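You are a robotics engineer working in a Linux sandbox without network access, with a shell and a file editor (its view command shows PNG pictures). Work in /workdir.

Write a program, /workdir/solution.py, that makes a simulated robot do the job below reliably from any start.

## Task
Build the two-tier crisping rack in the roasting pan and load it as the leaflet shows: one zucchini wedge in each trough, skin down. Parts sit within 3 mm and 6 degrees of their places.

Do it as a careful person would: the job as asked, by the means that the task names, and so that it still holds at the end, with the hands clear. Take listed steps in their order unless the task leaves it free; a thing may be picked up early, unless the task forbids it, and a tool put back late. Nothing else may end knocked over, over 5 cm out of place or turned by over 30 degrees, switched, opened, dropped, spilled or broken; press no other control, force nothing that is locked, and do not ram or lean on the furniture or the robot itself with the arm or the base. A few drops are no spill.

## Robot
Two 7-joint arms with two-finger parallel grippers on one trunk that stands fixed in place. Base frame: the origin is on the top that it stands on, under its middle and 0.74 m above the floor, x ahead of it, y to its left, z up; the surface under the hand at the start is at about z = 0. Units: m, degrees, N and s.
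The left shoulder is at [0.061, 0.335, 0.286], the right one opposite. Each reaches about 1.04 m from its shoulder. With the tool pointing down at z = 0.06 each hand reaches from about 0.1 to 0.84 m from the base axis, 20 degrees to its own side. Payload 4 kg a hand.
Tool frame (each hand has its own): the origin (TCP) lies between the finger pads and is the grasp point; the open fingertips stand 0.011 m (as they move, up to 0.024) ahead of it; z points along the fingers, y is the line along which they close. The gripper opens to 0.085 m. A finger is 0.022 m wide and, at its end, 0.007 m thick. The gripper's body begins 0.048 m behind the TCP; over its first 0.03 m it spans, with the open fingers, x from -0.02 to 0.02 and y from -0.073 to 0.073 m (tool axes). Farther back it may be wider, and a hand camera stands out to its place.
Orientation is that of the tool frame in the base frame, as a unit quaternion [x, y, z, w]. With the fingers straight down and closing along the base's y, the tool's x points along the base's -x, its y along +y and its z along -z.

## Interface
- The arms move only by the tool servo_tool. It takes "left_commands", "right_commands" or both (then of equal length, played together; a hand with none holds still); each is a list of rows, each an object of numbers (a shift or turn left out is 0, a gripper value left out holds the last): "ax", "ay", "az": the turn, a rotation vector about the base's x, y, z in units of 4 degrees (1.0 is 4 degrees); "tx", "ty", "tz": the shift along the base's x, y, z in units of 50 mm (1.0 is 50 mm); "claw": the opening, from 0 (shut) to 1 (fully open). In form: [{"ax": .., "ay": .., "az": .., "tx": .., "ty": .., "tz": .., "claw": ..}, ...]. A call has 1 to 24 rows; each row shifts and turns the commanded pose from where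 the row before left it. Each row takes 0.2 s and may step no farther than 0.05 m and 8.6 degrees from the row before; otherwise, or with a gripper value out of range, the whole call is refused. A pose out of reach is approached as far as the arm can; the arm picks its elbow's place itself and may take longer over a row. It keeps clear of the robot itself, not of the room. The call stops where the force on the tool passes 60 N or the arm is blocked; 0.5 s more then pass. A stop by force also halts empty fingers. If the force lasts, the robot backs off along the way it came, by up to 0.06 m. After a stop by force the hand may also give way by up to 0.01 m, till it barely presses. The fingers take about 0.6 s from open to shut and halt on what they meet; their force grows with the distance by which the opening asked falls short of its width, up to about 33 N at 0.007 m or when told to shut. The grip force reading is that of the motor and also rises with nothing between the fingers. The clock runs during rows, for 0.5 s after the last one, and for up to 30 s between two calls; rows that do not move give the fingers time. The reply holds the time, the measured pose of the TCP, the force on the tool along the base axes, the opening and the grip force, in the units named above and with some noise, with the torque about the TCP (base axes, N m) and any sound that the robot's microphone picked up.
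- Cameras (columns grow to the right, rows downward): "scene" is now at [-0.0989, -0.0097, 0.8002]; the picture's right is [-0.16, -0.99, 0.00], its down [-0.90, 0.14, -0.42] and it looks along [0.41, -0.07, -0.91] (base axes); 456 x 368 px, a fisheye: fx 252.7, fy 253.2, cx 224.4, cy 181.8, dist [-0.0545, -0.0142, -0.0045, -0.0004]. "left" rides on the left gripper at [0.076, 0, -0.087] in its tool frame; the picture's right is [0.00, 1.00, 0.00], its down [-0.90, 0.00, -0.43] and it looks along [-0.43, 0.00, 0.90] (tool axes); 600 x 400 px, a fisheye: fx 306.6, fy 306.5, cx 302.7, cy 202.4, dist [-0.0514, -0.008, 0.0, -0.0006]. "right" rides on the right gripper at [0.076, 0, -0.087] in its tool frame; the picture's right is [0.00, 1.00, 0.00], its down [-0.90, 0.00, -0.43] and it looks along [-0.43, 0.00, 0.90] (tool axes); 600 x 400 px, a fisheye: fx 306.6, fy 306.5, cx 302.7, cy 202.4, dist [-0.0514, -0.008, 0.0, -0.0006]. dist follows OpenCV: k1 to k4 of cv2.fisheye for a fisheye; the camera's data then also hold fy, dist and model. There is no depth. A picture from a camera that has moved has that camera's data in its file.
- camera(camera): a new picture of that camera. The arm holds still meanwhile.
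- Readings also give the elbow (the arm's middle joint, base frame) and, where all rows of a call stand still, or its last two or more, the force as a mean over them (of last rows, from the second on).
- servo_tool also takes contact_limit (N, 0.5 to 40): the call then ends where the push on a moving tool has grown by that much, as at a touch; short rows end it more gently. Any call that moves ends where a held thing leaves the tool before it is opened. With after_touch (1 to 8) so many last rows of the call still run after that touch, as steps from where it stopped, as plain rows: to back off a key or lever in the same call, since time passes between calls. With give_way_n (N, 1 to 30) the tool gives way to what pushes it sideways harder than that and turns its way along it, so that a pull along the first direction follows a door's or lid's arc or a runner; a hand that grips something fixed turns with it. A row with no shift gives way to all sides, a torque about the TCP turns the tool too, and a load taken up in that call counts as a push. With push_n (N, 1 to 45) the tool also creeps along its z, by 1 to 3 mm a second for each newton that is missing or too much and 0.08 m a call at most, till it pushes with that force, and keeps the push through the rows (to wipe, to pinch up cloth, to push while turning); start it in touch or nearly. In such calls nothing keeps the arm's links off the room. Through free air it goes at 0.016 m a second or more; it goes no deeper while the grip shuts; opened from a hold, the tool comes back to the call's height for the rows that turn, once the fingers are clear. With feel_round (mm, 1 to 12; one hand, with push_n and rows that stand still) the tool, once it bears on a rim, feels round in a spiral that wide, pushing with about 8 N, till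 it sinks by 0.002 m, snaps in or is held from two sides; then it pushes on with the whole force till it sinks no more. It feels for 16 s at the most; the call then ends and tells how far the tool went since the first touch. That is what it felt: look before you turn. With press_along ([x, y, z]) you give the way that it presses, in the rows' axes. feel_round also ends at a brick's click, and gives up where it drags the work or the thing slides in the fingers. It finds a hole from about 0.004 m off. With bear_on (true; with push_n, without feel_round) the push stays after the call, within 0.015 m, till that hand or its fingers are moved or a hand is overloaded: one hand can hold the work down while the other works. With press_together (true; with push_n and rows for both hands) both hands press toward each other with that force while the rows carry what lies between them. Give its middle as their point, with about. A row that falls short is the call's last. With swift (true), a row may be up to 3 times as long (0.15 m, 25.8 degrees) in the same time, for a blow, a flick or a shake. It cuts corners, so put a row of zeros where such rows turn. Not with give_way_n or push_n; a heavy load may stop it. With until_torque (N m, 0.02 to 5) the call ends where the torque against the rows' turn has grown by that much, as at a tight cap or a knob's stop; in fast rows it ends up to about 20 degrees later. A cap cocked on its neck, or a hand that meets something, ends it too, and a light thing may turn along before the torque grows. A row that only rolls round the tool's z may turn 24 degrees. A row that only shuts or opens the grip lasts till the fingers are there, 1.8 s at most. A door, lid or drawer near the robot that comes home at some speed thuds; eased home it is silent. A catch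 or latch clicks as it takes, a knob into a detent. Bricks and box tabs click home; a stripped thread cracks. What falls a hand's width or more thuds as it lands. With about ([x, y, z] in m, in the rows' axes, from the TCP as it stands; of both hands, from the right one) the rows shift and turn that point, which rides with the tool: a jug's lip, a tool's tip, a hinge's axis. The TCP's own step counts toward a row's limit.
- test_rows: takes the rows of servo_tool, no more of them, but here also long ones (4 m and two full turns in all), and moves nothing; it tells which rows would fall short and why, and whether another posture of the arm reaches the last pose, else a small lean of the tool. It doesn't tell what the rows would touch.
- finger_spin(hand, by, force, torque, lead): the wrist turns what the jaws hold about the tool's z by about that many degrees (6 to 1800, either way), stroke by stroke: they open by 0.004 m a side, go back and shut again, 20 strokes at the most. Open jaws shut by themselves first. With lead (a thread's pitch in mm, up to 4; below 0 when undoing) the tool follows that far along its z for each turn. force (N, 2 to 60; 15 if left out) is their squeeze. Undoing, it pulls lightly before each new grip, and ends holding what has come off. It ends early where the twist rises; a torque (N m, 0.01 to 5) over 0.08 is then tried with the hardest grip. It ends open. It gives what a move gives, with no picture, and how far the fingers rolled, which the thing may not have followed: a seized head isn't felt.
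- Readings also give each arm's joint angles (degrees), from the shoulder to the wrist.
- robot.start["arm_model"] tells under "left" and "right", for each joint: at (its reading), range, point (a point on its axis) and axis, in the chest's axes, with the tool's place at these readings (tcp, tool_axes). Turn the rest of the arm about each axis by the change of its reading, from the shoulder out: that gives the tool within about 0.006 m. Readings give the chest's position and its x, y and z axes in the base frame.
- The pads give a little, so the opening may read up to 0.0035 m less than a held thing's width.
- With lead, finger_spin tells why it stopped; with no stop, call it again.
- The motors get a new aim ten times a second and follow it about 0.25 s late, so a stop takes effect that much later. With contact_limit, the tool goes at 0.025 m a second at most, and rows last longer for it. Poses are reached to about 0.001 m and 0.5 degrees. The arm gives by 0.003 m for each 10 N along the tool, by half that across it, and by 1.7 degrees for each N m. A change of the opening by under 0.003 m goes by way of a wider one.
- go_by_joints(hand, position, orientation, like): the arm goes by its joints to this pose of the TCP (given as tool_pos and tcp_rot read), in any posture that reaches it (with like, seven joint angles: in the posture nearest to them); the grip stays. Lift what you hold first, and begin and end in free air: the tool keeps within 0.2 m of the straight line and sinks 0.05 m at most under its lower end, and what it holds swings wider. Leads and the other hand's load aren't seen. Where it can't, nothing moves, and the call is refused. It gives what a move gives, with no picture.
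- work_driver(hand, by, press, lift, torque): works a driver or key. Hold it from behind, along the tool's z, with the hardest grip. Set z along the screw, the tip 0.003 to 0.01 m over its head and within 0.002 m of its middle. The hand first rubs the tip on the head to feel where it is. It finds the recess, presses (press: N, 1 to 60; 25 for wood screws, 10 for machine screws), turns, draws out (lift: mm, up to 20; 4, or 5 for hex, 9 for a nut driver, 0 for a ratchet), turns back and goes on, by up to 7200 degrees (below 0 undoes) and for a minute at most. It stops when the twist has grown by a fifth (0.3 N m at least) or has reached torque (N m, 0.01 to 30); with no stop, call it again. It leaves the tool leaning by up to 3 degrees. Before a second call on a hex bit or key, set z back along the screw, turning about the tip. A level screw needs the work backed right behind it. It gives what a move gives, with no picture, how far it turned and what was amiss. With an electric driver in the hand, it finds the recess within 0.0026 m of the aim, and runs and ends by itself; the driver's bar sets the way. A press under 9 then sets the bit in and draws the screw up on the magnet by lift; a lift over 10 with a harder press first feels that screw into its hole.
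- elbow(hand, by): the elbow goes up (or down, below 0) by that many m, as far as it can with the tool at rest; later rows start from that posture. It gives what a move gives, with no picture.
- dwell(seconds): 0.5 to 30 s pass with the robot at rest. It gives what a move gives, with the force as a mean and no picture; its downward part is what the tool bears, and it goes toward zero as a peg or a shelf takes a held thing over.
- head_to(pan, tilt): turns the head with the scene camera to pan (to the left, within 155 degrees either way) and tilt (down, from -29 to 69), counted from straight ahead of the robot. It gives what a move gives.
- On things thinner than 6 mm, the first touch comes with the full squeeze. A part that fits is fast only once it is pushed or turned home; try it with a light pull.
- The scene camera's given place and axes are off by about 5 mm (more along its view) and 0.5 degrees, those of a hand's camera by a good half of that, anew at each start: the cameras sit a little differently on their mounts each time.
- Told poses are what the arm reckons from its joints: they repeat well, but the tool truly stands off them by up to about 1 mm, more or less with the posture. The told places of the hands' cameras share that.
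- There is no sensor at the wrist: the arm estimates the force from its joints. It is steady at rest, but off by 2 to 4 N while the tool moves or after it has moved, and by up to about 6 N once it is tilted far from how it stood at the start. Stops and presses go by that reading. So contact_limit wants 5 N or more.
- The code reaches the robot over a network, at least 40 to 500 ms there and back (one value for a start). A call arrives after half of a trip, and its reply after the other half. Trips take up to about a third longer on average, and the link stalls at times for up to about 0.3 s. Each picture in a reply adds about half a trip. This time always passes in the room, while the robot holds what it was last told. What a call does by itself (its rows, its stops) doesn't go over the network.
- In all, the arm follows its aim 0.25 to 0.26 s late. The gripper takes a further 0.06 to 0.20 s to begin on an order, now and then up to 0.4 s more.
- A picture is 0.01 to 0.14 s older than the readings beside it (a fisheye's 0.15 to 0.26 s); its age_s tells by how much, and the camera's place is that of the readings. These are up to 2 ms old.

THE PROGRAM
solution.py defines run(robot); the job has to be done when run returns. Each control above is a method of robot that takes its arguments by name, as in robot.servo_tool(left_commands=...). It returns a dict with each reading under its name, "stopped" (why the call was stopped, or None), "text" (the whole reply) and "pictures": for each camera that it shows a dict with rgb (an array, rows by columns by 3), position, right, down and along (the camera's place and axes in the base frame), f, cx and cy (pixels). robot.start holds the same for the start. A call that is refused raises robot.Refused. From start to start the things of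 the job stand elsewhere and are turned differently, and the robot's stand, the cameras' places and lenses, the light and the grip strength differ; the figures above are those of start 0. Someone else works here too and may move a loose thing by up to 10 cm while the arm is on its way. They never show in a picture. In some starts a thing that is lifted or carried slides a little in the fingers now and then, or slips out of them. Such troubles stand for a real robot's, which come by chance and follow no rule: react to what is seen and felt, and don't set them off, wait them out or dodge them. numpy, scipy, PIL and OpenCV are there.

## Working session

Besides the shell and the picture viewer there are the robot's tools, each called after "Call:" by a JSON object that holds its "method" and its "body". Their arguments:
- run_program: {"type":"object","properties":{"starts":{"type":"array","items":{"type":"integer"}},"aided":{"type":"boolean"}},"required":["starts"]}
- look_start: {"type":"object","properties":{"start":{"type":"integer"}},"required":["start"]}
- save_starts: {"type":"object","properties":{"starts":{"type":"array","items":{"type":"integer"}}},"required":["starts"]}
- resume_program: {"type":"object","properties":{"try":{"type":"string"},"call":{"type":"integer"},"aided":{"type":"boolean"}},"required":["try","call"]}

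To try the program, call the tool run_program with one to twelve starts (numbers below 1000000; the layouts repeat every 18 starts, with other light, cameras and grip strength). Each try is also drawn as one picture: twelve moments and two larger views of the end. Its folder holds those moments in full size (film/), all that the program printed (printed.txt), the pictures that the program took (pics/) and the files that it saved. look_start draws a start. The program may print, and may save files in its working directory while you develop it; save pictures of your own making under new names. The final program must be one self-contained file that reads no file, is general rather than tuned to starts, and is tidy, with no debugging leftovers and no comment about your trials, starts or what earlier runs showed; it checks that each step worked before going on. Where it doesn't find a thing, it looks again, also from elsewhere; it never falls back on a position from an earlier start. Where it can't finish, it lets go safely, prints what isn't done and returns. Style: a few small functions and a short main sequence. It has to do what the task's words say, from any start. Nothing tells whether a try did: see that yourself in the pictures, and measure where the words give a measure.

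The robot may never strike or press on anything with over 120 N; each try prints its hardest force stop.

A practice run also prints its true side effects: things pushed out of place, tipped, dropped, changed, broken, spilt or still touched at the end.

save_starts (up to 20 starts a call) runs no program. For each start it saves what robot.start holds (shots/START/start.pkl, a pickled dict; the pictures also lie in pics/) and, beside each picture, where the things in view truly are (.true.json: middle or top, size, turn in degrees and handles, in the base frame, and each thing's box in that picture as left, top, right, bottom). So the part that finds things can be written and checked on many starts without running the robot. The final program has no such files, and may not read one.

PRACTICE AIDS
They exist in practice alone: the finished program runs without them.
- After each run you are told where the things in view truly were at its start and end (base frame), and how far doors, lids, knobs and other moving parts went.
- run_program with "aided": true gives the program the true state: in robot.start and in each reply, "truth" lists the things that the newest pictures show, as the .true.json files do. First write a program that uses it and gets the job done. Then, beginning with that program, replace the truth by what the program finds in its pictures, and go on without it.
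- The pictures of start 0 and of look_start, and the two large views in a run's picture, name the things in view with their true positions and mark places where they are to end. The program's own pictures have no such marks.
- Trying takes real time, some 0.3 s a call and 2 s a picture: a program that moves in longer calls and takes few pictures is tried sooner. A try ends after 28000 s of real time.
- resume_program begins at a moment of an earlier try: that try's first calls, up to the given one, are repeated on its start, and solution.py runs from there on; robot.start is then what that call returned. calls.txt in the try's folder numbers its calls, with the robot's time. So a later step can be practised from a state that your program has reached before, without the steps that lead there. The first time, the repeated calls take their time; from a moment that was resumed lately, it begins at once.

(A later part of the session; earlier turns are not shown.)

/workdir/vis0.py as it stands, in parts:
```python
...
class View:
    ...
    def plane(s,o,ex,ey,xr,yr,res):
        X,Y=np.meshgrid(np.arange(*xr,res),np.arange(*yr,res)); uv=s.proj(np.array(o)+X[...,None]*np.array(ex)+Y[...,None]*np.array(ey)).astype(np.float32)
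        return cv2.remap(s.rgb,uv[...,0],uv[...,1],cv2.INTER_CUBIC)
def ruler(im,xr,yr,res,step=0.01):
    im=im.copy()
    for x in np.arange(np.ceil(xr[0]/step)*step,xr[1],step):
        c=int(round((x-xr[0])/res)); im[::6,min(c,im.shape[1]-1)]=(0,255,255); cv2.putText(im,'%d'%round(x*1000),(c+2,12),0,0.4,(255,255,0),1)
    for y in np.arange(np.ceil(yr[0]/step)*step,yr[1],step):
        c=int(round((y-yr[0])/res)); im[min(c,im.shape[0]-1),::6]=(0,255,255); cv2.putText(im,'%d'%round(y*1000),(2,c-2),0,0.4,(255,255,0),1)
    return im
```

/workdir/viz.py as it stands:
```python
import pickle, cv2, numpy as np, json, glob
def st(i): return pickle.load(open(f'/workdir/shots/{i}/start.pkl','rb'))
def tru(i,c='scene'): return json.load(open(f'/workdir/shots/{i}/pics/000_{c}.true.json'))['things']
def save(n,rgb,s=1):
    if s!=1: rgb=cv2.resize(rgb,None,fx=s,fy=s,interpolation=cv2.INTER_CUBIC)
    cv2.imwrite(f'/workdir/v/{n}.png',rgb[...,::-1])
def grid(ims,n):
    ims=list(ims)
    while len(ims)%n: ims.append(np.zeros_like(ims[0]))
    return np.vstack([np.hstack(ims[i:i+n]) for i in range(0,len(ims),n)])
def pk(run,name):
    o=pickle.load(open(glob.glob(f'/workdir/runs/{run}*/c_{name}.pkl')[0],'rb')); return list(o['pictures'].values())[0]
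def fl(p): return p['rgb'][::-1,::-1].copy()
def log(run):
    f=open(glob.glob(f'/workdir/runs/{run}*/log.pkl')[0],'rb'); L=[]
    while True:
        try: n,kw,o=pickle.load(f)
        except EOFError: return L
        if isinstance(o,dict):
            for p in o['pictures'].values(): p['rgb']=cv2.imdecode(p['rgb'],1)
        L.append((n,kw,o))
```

Call:
{"method": "run_program", "body": {"starts": [21,22,20], "aided": true}}

```text
start 21: the program ran to its end; ended at 74 s after 39 calls; force stops 0; side effects: none; picture: runs/006_start21/film.png
truly, at the start (base frame, m): roasting pan middle [0.31, 0.075, 0.012], turned -90.0 degrees; trough tray middle [0.28, -0.25, 0.036], turned -90.0 degrees; zucchini wedge middle [0.267, 0.507, 0.015], turned -92.0 degrees; zucchini wedge middle [0.351, 0.358, 0.028], turned 80.0 degrees; zucchini wedge middle [0.156, 0.423, 0.015], turned -7.0 degrees; zucchini wedge middle [0.274, 0.298, 0.028], turned -96.0 degrees; trough tray middle [0.418, -0.25, 0.036], turned -90.0 degrees; zucchini wedge middle [0.492, 0.445, 0.015], turned 166.0 degrees; zucchini wedge middle [0.394, 0.532, 0.022], turned -21.0 degrees; zucchini wedge middle [0.426, 0.285, 0.028], turned 103.0 degrees; zucchini wedge middle [0.431, 0.121, 0.015], turned 153.0 degrees; rack post middle [0.098, -0.145, 0.037], turned 25.0 degrees; rack post middle [0.166, -0.305, 0.037], turned 81.0 degrees; rack post middle [0.147, -0.396, 0.009], turned 70.0 degrees; rack post middle [0.18, -0.098, 0.037], turned -78.0 degrees; leaflet middle [0.611, 0.098, 0.133], turned -89.0 degrees
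truly, at the end (base frame, m): roasting pan middle [0.31, 0.075, 0.012], turned -90.0 degrees; trough tray middle [0.28, -0.25, 0.036], turned -90.0 degrees; zucchini wedge middle [0.267, 0.507, 0.015], turned -92.0 degrees; zucchini wedge middle [0.351, 0.358, 0.028], turned 80.0 degrees; zucchini wedge middle [0.156, 0.423, 0.015], turned -7.0 degrees; zucchini wedge middle [0.274, 0.298, 0.028], turned -96.0 degrees; trough tray middle [0.418, -0.25, 0.036], turned -90.0 degrees; zucchini wedge middle [0.492, 0.445, 0.015], turned 166.0 degrees; zucchini wedge middle [0.394, 0.532, 0.022], turned -21.0 degrees; zucchini wedge middle [0.426, 0.285, 0.028], turned 103.0 degrees; zucchini wedge middle [0.431, 0.121, 0.015], turned 153.0 degrees; rack post middle [0.098, -0.145, 0.037], turned 25.0 degrees; rack post middle [0.166, -0.305, 0.037], turned 81.0 degrees; rack post middle [0.147, -0.396, 0.009], turned 70.0 degrees; rack post middle [0.18, -0.098, 0.037], turned -78.0 degrees; red napkin middle [0.297, -0.518, 0.02], its own corners [[0.263, -0.462, 0.001], [0.216, -0.531, 0.003], [0.271, -0.599, 0.016], [0.409, -0.434, 0.024]], 24% lying open
.005 14.9 1.3
left travel [0.3   0.455 0.26 ] err [-0.5  0.7  0.2] plan [-28.  -2.   0. 118.   0.  64. 118.] got [-21.  -2.   7. 118.   0.  64. 118.] elbow off 0.007 17.1 1.2
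left travel [0.3  0.6  0.26] err [-0.2 -0.  -0.1] plan [-48.  10.   0. 104.   0.  65. 138.] got [-34.  10.  18. 105.  -3.  66. 142.] elbow off 0.013 19.3 1.0
left travel [0.34 0.59 0.26] err [ 0.2  0.2 -0.1] plan [ -39.   17.    0.   95.    5.   74. -143.] got [ 12.  48.  99.  97. -39.  92. -91.] elbow off 0.283 25.1 3.3
left travel [0.34  0.445 0.26 ] err [ 0.1 -0.4 -0.5] plan [ -20.    8.    0.  108.    3.   72. -161.] got [  39.   50.  112.  109.  -38.   95. -100.] elbow off 0.335 27.1 1.0
left travel [0.34 0.3  0.26] err [-0.1 -0.1 -0.3] plan [  5.   6.   0. 110.  -1.  72. 175.] got [-50.  15. -67. 109.  12.  73. 158.] elbow off 0.092 33.6 3.3
left travel [0.34  0.155 0.26 ] err [-0.3 -0.5 -0.5] plan [ 28.  11.   0. 104.  -4.  72. 153.] got [-19.  22. -64. 102.  15.  74. 131.] elbow off 0.121 35.9 1.1
left travel [0.34 0.01 0.26] err [-0.3 -0.6 -0.2] plan [ 45.  22.   0.  88.  -6.  76. 137.] got [ 10.  33. -57.  86.  20.  79. 112.] elbow off 0.140 38.1 1.1
left travel [0.28 0.4  0.4 ] err [-0.5 -0.3  0.1] plan [ -18.  -11.    0.   99.    0.   92. -162.] got [ -48.  -12.  -22.   99.   -5.   92. -154.] elbow off 0.041 44.5 3.1
right travel [ 0.3   -0.145  0.26 ] err [-0.3  0.4 -0.2] plan [ 38.   3.   0. 113.  -0.  64.  52.] got [  6.   4. -33. 112.   3.  64.  50.] elbow off 0.020 46.6 1.7
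right travel [ 0.3  -0.29  0.26] err [-0.2 -0.3  0.1] plan [  9.  -6.   0. 121.  -0.  64.  81.] got [-10.  -5. -17. 120.  -2.  65.  84.] elbow off 0.008 48.8 1.0
right travel [ 0.3   -0.435  0.26 ] err [ 0.  -0.2  0.3] plan [-24.  -3.   0. 119.  -0.  64. 114.] got [-22.  -3.   2. 118.   0.  64. 114.] elbow off 0.006 51.1 1.1
right travel [ 0.34  -0.425  0.26 ] err [ 0.3 -0.3  0.4] plan [ -16.    7.    0.  108.    2.   72. -165.] got [  47.   17.   81.  110.  -13.   74. -141.] elbow off 0.116 57.3 3.7
right travel [ 0.34 -0.28  0.26] err [ 0.2 -0.2 -0.1] plan [  9.   6.   0. 110.  -1.  72. 172.] got [ -49.   45. -103.  108.   37.   89.  118.] elbow off 0.300 63.9 4.0
right travel [ 0.34  -0.135  0.26 ] err [ 0.  -0.7 -0.1] plan [ 31.  13.   0. 102.  -4.  72. 150.] got [-21.  42. -90. 100.  34.  84. 105.] elbow off 0.254 66.6 1.1
right travel [ 0.28 -0.4   0.4 ] err [0.4 0.4 0.2] plan [ -18.  -11.    0.   99.   -0.   92. -162.] got [ -87.  -19.  -45.   98.  -13.   95. -136.] elbow off 0.133 73.5 3.4

start 22: the program ran to its end; ended at 64 s after 39 calls; force stops 0; side effects: none; picture: runs/006_start22/film.png
truly, at the start (base frame, m): roasting pan middle [0.31, 0.275, 0.012], turned -90.0 degrees; trough tray middle [0.28, -0.05, 0.036], turned -90.0 degrees; zucchini wedge middle [0.237, 0.483, 0.029], turned -101.0 degrees; zucchini wedge middle [0.23, 0.721, 0.015], turned -104.0 degrees; zucchini wedge middle [0.152, 0.565, 0.023], turned -75.0 degrees; zucchini wedge middle [0.145, 0.468, 0.015], turned -4.0 degrees; trough tray middle [0.418, -0.05, 0.036], turned -90.0 degrees; zucchini wedge middle [0.452, 0.682, 0.029], turned 113.0 degrees; zucchini wedge middle [0.356, 0.738, 0.023], turned -25.0 degrees; zucchini wedge middle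 [0.465, 0.391, 0.015], turned -15.0 degrees; zucchini wedge middle [0.359, 0.515, 0.028], turned 75.0 degrees; rack post middle [0.404, 0.228, 0.037], turned -7.0 degrees; rack post middle [0.104, -0.023, 0.037], turned -108.0 degrees; rack post middle [0.122, 0.081, 0.037], turned -21.0 degrees; rack post middle [0.181, 0.193, 0.037], turned 169.0 degrees; rack board middle [0.33, -0.05, 0.013], turned -90.0 degrees
truly, at the end (base frame, m): roasting pan middle [0.31, 0.275, 0.012], turned -90.0 degrees; trough tray middle [0.28, -0.05, 0.036], turned -90.0 degrees; zucchini wedge middle [0.237, 0.483, 0.029], turned -101.0 degrees; zucchini wedge middle [0.23, 0.721, 0.015], turned -104.0 degrees; zucchini wedge middle [0.152, 0.565, 0.023], turned -75.0 degrees; zucchini wedge middle [0.145, 0.468, 0.015], turned -4.0 degrees; trough tray middle [0.418, -0.05, 0.036], turned -90.0 degrees; zucchini wedge middle [0.452, 0.682, 0.029], turned 113.0 degrees; zucchini wedge middle [0.356, 0.738, 0.023], turned -25.0 degrees; zucchini wedge middle [0.465, 0.391, 0.015], turned -15.0 degrees; zucchini wedge middle [0.359, 0.515, 0.028], turned 75.0 degrees; rack post middle [0.404, 0.228, 0.037], turned -7.0 degrees; rack post middle [0.104, -0.023, 0.037], turned -108.0 degrees; rack post middle [0.122, 0.081, 0.037], turned -21.0 degrees; rack post middle [0.181, 0.193, 0.037], turned 169.0 degrees; red napkin middle [0.298, -0.318, 0.02], its own corners [[0.263, -0.262, 0.001], [0.216, -0.331, 0.003], [0.271, -0.399, 0.016], [0.41, -0.234, 0.024]], 24% lying open
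2.  12. 114.  -1.  64. 128.] elbow off 0.003 24.0 1.2
left travel [0.3   0.655 0.26 ] err [ 0.1 -0.3 -1.1] plan [-54.  16.   0.  97.   0.  67. 144.] got [-41.  16.  16.  98.  -5.  67. 149.] elbow off 0.019 26.0 1.2
left travel [0.3  0.8  0.26] err [ 0.1  0.3 -0.7] plan [-63.  32.   0.  72.   0.  76. 153.] got [-54.  32.  17.  72.  -9.  77. 160.] elbow off 0.031 27.4 0.8
left travel [0.34 0.79 0.26] err [ 0.3 -0.1 -0.5] plan [ -55.   37.    0.   63.    7.   84. -126.] got [-23.  55.  83.  65. -47.  99. -90.] elbow off 0.205 32.8 3.0
left travel [0.34  0.645 0.26 ] err [-0.1  0.5 -0.5] plan [ -44.   22.    0.   89.    6.   75. -137.] got [  2.  49.  94.  90. -41.  92. -89.] elbow off 0.264 34.1 0.8
left travel [0.34 0.5  0.26] err [ 0.5 -0.1  0.1] plan [ -28.   11.    0.  104.    4.   72. -154.] got [ 29.  48. 107. 106. -38.  93. -96.] elbow off 0.311 36.1 1.1
left travel [0.34  0.355 0.26 ] err [ 0.2 -0.2  0.2] plan [  -4.    6.    0.  110.    1.   72. -176.] got [  54.   54.  119.  112.  -38.  101. -108.] elbow off 0.370 37.6 0.8
left travel [0.34 0.21 0.26] err [ 0.  -0.1  0.6] plan [ 20.   8.   0. 107.  -3.  72. 161.] got [-28.  17. -61. 106.  11.  73. 144.] elbow off 0.094 43.3 3.3
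left travel [0.34  0.065 0.26 ] err [-0.3 -0.3  0.5] plan [ 39.  18.   0.  95.  -5.  74. 142.] got [  2.  27. -56.  93.  16.  76. 120.] elbow off 0.125 44.6 0.8
left travel [0.28 0.4  0.4 ] err [ 0.1 -0.5 -0.1] plan [ -18.  -11.    0.   99.    0.   92. -162.] got [ -59.  -13.  -30.   99.   -6.   93. -150.] elbow off 0.062 50.4 3.4
right travel [ 0.3  -0.09  0.26] err [ 0.2  0.3 -0.4] plan [ 45.   8.   0. 108.  -0.  65.  45.] got [ 16.  10. -33. 107.   6.  65.  38.] elbow off 0.039 52.4 1.9
right travel [ 0.3   -0.235  0.26 ] err [-0.5 -0.2  0.1] plan [ 22.  -3.   0. 119.  -0.  64.  68.] got [ -2.  -3. -22. 119.  -1.  64.  71.] elbow off 0.005 53.9 0.9
STOP stopped in row 7 (right hand): the arm was blocked (upper arm on something outside); the commanded pose is now the measured one
right travel [ 0.34  -0.225  0.26 ] err [-0.2 -0.2  1.4] plan [ 18.   8.   0. 108.  -3.  72. 163.] got [-28.  14. -55. 107.   8.  72. 149.] elbow off 0.074 56.3 1.3
right travel [ 0.34 -0.08  0.26] err [ 0.   0.2 -0.1] plan [ 38.  16.   0.  97.  -5.  73. 144.] got [  1.  25. -53.  95.  14.  75. 124.] elbow off 0.113 57.7 0.8
right travel [ 0.28 -0.4   0.4 ] err [10.5 22.7  3.4] plan [ -18.  -11.    0.   99.   -0.   92. -162.] got [ -57.  -13.  -33.   98.   -7.   93. -153.] elbow off 0.058 63.5 3.2

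start 20: the program ran to its end; ended at 65 s after 39 calls; force stops 0; side effects: none; picture: runs/006_start20/film.png
truly, at the start (base frame, m): roasting pan middle [0.276, -0.219, 0.012], turned -87.0 degrees; trough tray middle [0.28, -0.55, 0.036], turned -90.0 degrees; zucchini wedge middle [0.407, 0.083, 0.028], turned -91.0 degrees; zucchini wedge middle [0.097, -0.167, 0.015], turned 87.0 degrees; zucchini wedge middle [0.439, -0.012, 0.029], turned -88.0 degrees; zucchini wedge middle [0.127, -0.076, 0.015], turned 37.0 degrees; trough tray middle [0.418, -0.55, 0.036], turned -90.0 degrees; zucchini wedge middle [0.257, 0.016, 0.022], turned -17.0 degrees; zucchini wedge middle [0.421, -0.129, 0.015], turned 2.0 degrees; zucchini wedge middle [0.253, 0.213, 0.015], turned -98.0 degrees; zucchini wedge middle [0.475, -0.321, 0.015], turned 171.0 degrees; rack post middle [0.267, -0.712, 0.037], turned 54.0 degrees; rack post middle [0.123, -0.605, 0.037], turned 4.0 degrees; rack post middle [0.129, -0.644, 0.037], turned -114.0 degrees; rack post middle [0.149, -0.402, 0.037], turned 42.0 degrees; red napkin middle [0.298, -0.818, 0.02], its own corners [[0.263, -0.762, 0.001], [0.217, -0.831, 0.003], [0.271, -0.899, 0.016], [0.41, -0.734, 0.024]], 24% lying open
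truly, at the end (base frame, m): roasting pan middle [0.276, -0.219, 0.012], turned -87.0 degrees; trough tray middle [0.28, -0.55, 0.036], turned -90.0 degrees; zucchini wedge middle [0.407, 0.083, 0.028], turned -91.0 degrees; zucchini wedge middle [0.097, -0.167, 0.015], turned 87.0 degrees; zucchini wedge middle [0.439, -0.012, 0.029], turned -88.0 degrees; zucchini wedge middle [0.127, -0.076, 0.015], turned 37.0 degrees; trough tray middle [0.418, -0.55, 0.036], turned -90.0 degrees; zucchini wedge middle [0.257, 0.016, 0.022], turned -17.0 degrees; zucchini wedge middle [0.421, -0.129, 0.015], turned 2.0 degrees; zucchini wedge middle [0.253, 0.213, 0.015], turned -98.0 degrees; zucchini wedge middle [0.475, -0.321, 0.015], turned 171.0 degrees; rack post middle [0.267, -0.712, 0.037], turned 54.0 degrees; rack post middle [0.123, -0.605, 0.037], turned 4.0 degrees; rack post middle [0.129, -0.644, 0.037], turned -114.0 degrees; rack post middle [0.149, -0.402, 0.037], turned 42.0 degrees; orange t-shirt middle [0.282, 0.336, 0.032], its own corners (two of the hem, then the upper outer ends) [[0.361, 0.34, 0.001], [0.289, 0.332, 0.001], [0.233, 0.434, 0.001], [0.337, 0.259, 0.001]], the middle of its top edge [0.198, 0.359, 0.005], 20% lying open
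ravel [0.34  0.296 0.26 ] err [-0.1 -0.  -0.3] plan [  6.   6.   0. 110.  -1.  72. 174.] got [-19.   7. -28. 110.   2.  72. 171.] elbow off 0.027 24.5 1.5
left travel [0.34  0.151 0.26 ] err [-0.4 -0.9 -0.3] plan [ 29.  12.   0. 103.  -4.  72. 152.] got [  1.  15. -36. 102.   4.  72. 143.] elbow off 0.055 26.2 1.0
left travel [0.34  0.006 0.26 ] err [-0.1  0.4  0.2] plan [ 45.  23.   0.  87.  -6.  76. 137.] got [ 21.  27. -37.  86.  10.  76. 122.] elbow off 0.084 28.4 1.2
left travel [0.28 0.4  0.4 ] err [ 0.3  0.7 -0.1] plan [ -18.  -11.    0.   99.    0.   92. -162.] got [ -46.  -12.  -20.   99.   -4.   92. -154.] elbow off 0.036 34.5 3.3
right travel [ 0.3   -0.149  0.26 ] err [-0.4 -0.  -0.6] plan [ 37.   2.   0. 113.  -0.  64.  53.] got [  6.   4. -32. 113.   2.  64.  51.] elbow off 0.018 36.4 1.6
right travel [ 0.3   -0.294  0.26 ] err [-0.8  0.7  0.2] plan [  9.  -6.   0. 121.  -0.  65.  81.] got [ -9.  -6. -16. 121.  -2.  64.  84.] elbow off 0.008 38.1 0.8
right travel [ 0.3   -0.439  0.26 ] err [-0.2 -0.2  0. ] plan [-24.  -3.   0. 118.  -0.  64. 114.] got [-21.  -3.   3. 118.   0.  64. 115.] elbow off 0.007 39.8 0.8
right travel [ 0.3   -0.584  0.26 ] err [-0.2 -0.1 -0.3] plan [-47.   9.   0. 106.  -0.  65. 137.] got [-34.   9.  15. 107.  -2.  65. 140.] elbow off 0.008 41.5 0.8
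right travel [ 0.3   -0.729  0.26 ] err [-0.7  0.1 -0.3] plan [-59.  24.   0.  85.  -0.  71. 149.] got [-48.  24.  16.  86.  -7.  71. 155.] elbow off 0.026 43.0 0.8
right travel [ 0.34  -0.719  0.26 ] err [-0.3 -0.3  0. ] plan [ -50.   29.    0.   77.    6.   79. -131.] got [-11.  50.  85.  79. -41.  93. -90.] elbow off 0.226 48.4 2.8
right travel [ 0.34  -0.574  0.26 ] err [-0.5 -0.4 -0.3] plan [ -37.   16.    0.   97.    5.   73. -145.] got [ 16.  45.  97.  99. -37.  89. -94.] elbow off 0.271 49.9 0.8
right travel [ 0.34  -0.429  0.26 ] err [-0.3  0.3 -0.2] plan [ -17.    7.    0.  108.    2.   72. -164.] got [  43.   48.  111.  110.  -36.   93. -104.] elbow off 0.322 51.4 0.8
right travel [ 0.34  -0.284  0.26 ] err [0.4 0.1 0.1] plan [  8.   6.   0. 110.  -1.  72. 172.] got [-49.  17. -70. 109.  13.  73. 154.] elbow off 0.102 57.3 3.6
right travel [ 0.34  -0.139  0.26 ] err [-0.4  0.7 -0.2] plan [ 31.  12.   0. 102.  -4.  72. 151.] got [-15.  24. -64. 101.  16.  75. 128.] elbow off 0.129 58.9 0.9
right travel [ 0.28 -0.4   0.4 ] err [-0.5  0.3  0. ] plan [ -18.  -11.    0.   99.   -0.   92. -162.] got [ -78.  -16.  -40.   98.  -10.   94. -142.] elbow off 0.103 64.8 3.6
```

```bash
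cd /workdir; ls runs; cat runs/*start22/printed.txt | cut -c1-220
```

```text
002_start3
003_start0
004_start0
005_start0
006_start20
006_start21
006_start22
left joints [-17. -12.   1. 100.   0.  92. 108.] None 11.4 5.0
right joints [-17. -11.  -0. 100.  -0.  92. 108.] None 15.2 2.9
left travel [0.3   0.075 0.26 ] err [-0.8  0.3 -0.5] plan [ 47.   9.   0. 106.   0.  65.  43.] got [ 19.  11. -33. 105.   7.  65.  36.] elbow off 0.042 18.9 1.4
left travel [0.3  0.22 0.26] err [-0.4 -0.   0.1] plan [ 25.  -3.   0. 118.   0.  64.  65.] got [  0.  -2. -23. 118.  -1.  64.  67.] elbow off 0.003 20.3 1.8
left travel [0.3   0.365 0.26 ] err [-0.6 -0.1  0.2] plan [ -8.  -6.   0. 121.   0.  65.  98.] got [-13.  -6.  -4. 121.  -0.  64.  99.] elbow off 0.003 21.9 1.0
left travel [0.3  0.51 0.26] err [0.5 0.2 0.6] plan [-37.   2.   0. 114.   0.  64. 127.] got [-25.   2.  12. 114.  -1.  64. 128.] elbow off 0.003 24.0 1.2
left travel [0.3   0.655 0.26 ] err [ 0.1 -0.3 -1.1] plan [-54.  16.   0.  97.   0.  67. 144.] got [-41.  16.  16.  98.  -5.  67. 149.] elbow off 0.019 26.0 1.2
left travel [0.3  0.8  0.26] err [ 0.1  0.3 -0.7] plan [-63.  32.   0.  72.   0.  76. 153.] got [-54.  32.  17.  72.  -9.  77. 160.] elbow off 0.031 27.4 0.8
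left travel [0.34 0.79 0.26] err [ 0.3 -0.1 -0.5] plan [ -55.   37.    0.   63.    7.   84. -126.] got [-23.  55.  83.  65. -47.  99. -90.] elbow off 0.205 32.8 3.0
left travel [0.34  0.645 0.26 ] err [-0.1  0.5 -0.5] plan [ -44.   22.    0.   89.    6.   75. -137.] got [  2.  49.  94.  90. -41.  92. -89.] elbow off 0.264 34.1 0.8
left travel [0.34 0.5  0.26] err [ 0.5 -0.1  0.1] plan [ -28.   11.    0.  104.    4.   72. -154.] got [ 29.  48. 107. 106. -38.  93. -96.] elbow off 0.311 36.1 1.1
left travel [0.34  0.355 0.26 ] err [ 0.2 -0.2  0.2] plan [  -4.    6.    0.  110.    1.   72. -176.] got [  54.   54.  119.  112.  -38.  101. -108.] elbow off 0.370 37.6 0.8
left travel [0.34 0.21 0.26] err [ 0.  -0.1  0.6] plan [ 20.   8.   0. 107.  -3.  72. 161.] got [-28.  17. -61. 106.  11.  73. 144.] elbow off 0.094 43.3 3.3
left travel [0.34  0.065 0.26 ] err [-0.3 -0.3  0.5] plan [ 39.  18.   0.  95.  -5.  74. 142.] got [  2.  27. -56.  93.  16.  76. 120.] elbow off 0.125 44.6 0.8
left travel [0.28 0.4  0.4 ] err [ 0.1 -0.5 -0.1] plan [ -18.  -11.    0.   99.    0.   92. -162.] got [ -59.  -13.  -30.   99.   -6.   93. -150.] elbow off 0.062 50.4 3.4
right travel [ 0.3  -0.09  0.26] err [ 0.2  0.3 -0.4] plan [ 45.   8.   0. 108.  -0.  65.  45.] got [ 16.  10. -33. 107.   6.  65.  38.] elbow off 0.039 52.4 1.9
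right travel [ 0.3   -0.235  0.26 ] err [-0.5 -0.2  0.1] plan [ 22.  -3.   0. 119.  -0.  64.  68.] got [ -2.  -3. -22. 119.  -1.  64.  71.] elbow off 0.005 53.9 0.9
STOP stopped in row 7 (right hand): the arm was blocked (upper arm on something outside); the commanded pose is now the measured one
right travel [ 0.34  -0.225  0.26 ] err [-0.2 -0.2  1.4] plan [ 18.   8.   0. 108.  -3.  72. 163.] got [-28.  14. -55. 107.   8.  72. 149.] elbow off 0.074 56.3 1.3
right travel [ 0.34 -0.08  0.26] err [ 0.   0.2 -0.1] plan [ 38.  16.   0.  97.  -5.  73. 144.] got [  1.  25. -53.  95.  14.  75. 124.] elbow off 0.113 57.7 0.8
right travel [ 0.28 -0.4   0.4 ] err [10.5 22.7  3.4] plan [ -18.  -11.    0.   99.   -0.   92. -162.] got [ -57.  -13.  -33.   98.   -7.   93. -153.] elbow off 0.058 63.5 3.2
```

```bash
cd /workdir; cat > t1.py <<'E'
from viz import *; from vis0 import *
ims=[]
for r in ['006_start22','006_start20']:
    L=log(r); P=[o['pictures']['scene'] for n,kw,o in L if n=='camera' and 'scene' in o['pictures']]
    xr=(-1.1,1.1); yr=(-0.85,0.2); res=0.0016
    ims.append(ruler(View(P[0]).plane([0,0,0],[0,-1,0],[-1,0,0],xr,yr,res),xr,yr,res,0.1))
save('a',np.vstack(ims))
L=log('006_start21'); P=[list(o['pictures'].values())[0] for n,kw,o in L if n=='camera' and 'scene' not in o['pictures']]
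save('b',grid([p['rgb'] for p in P[:2]+P[4:5]+P[10:13]],3),1)
E
python3 t1.py
```

```text
(no output)
```

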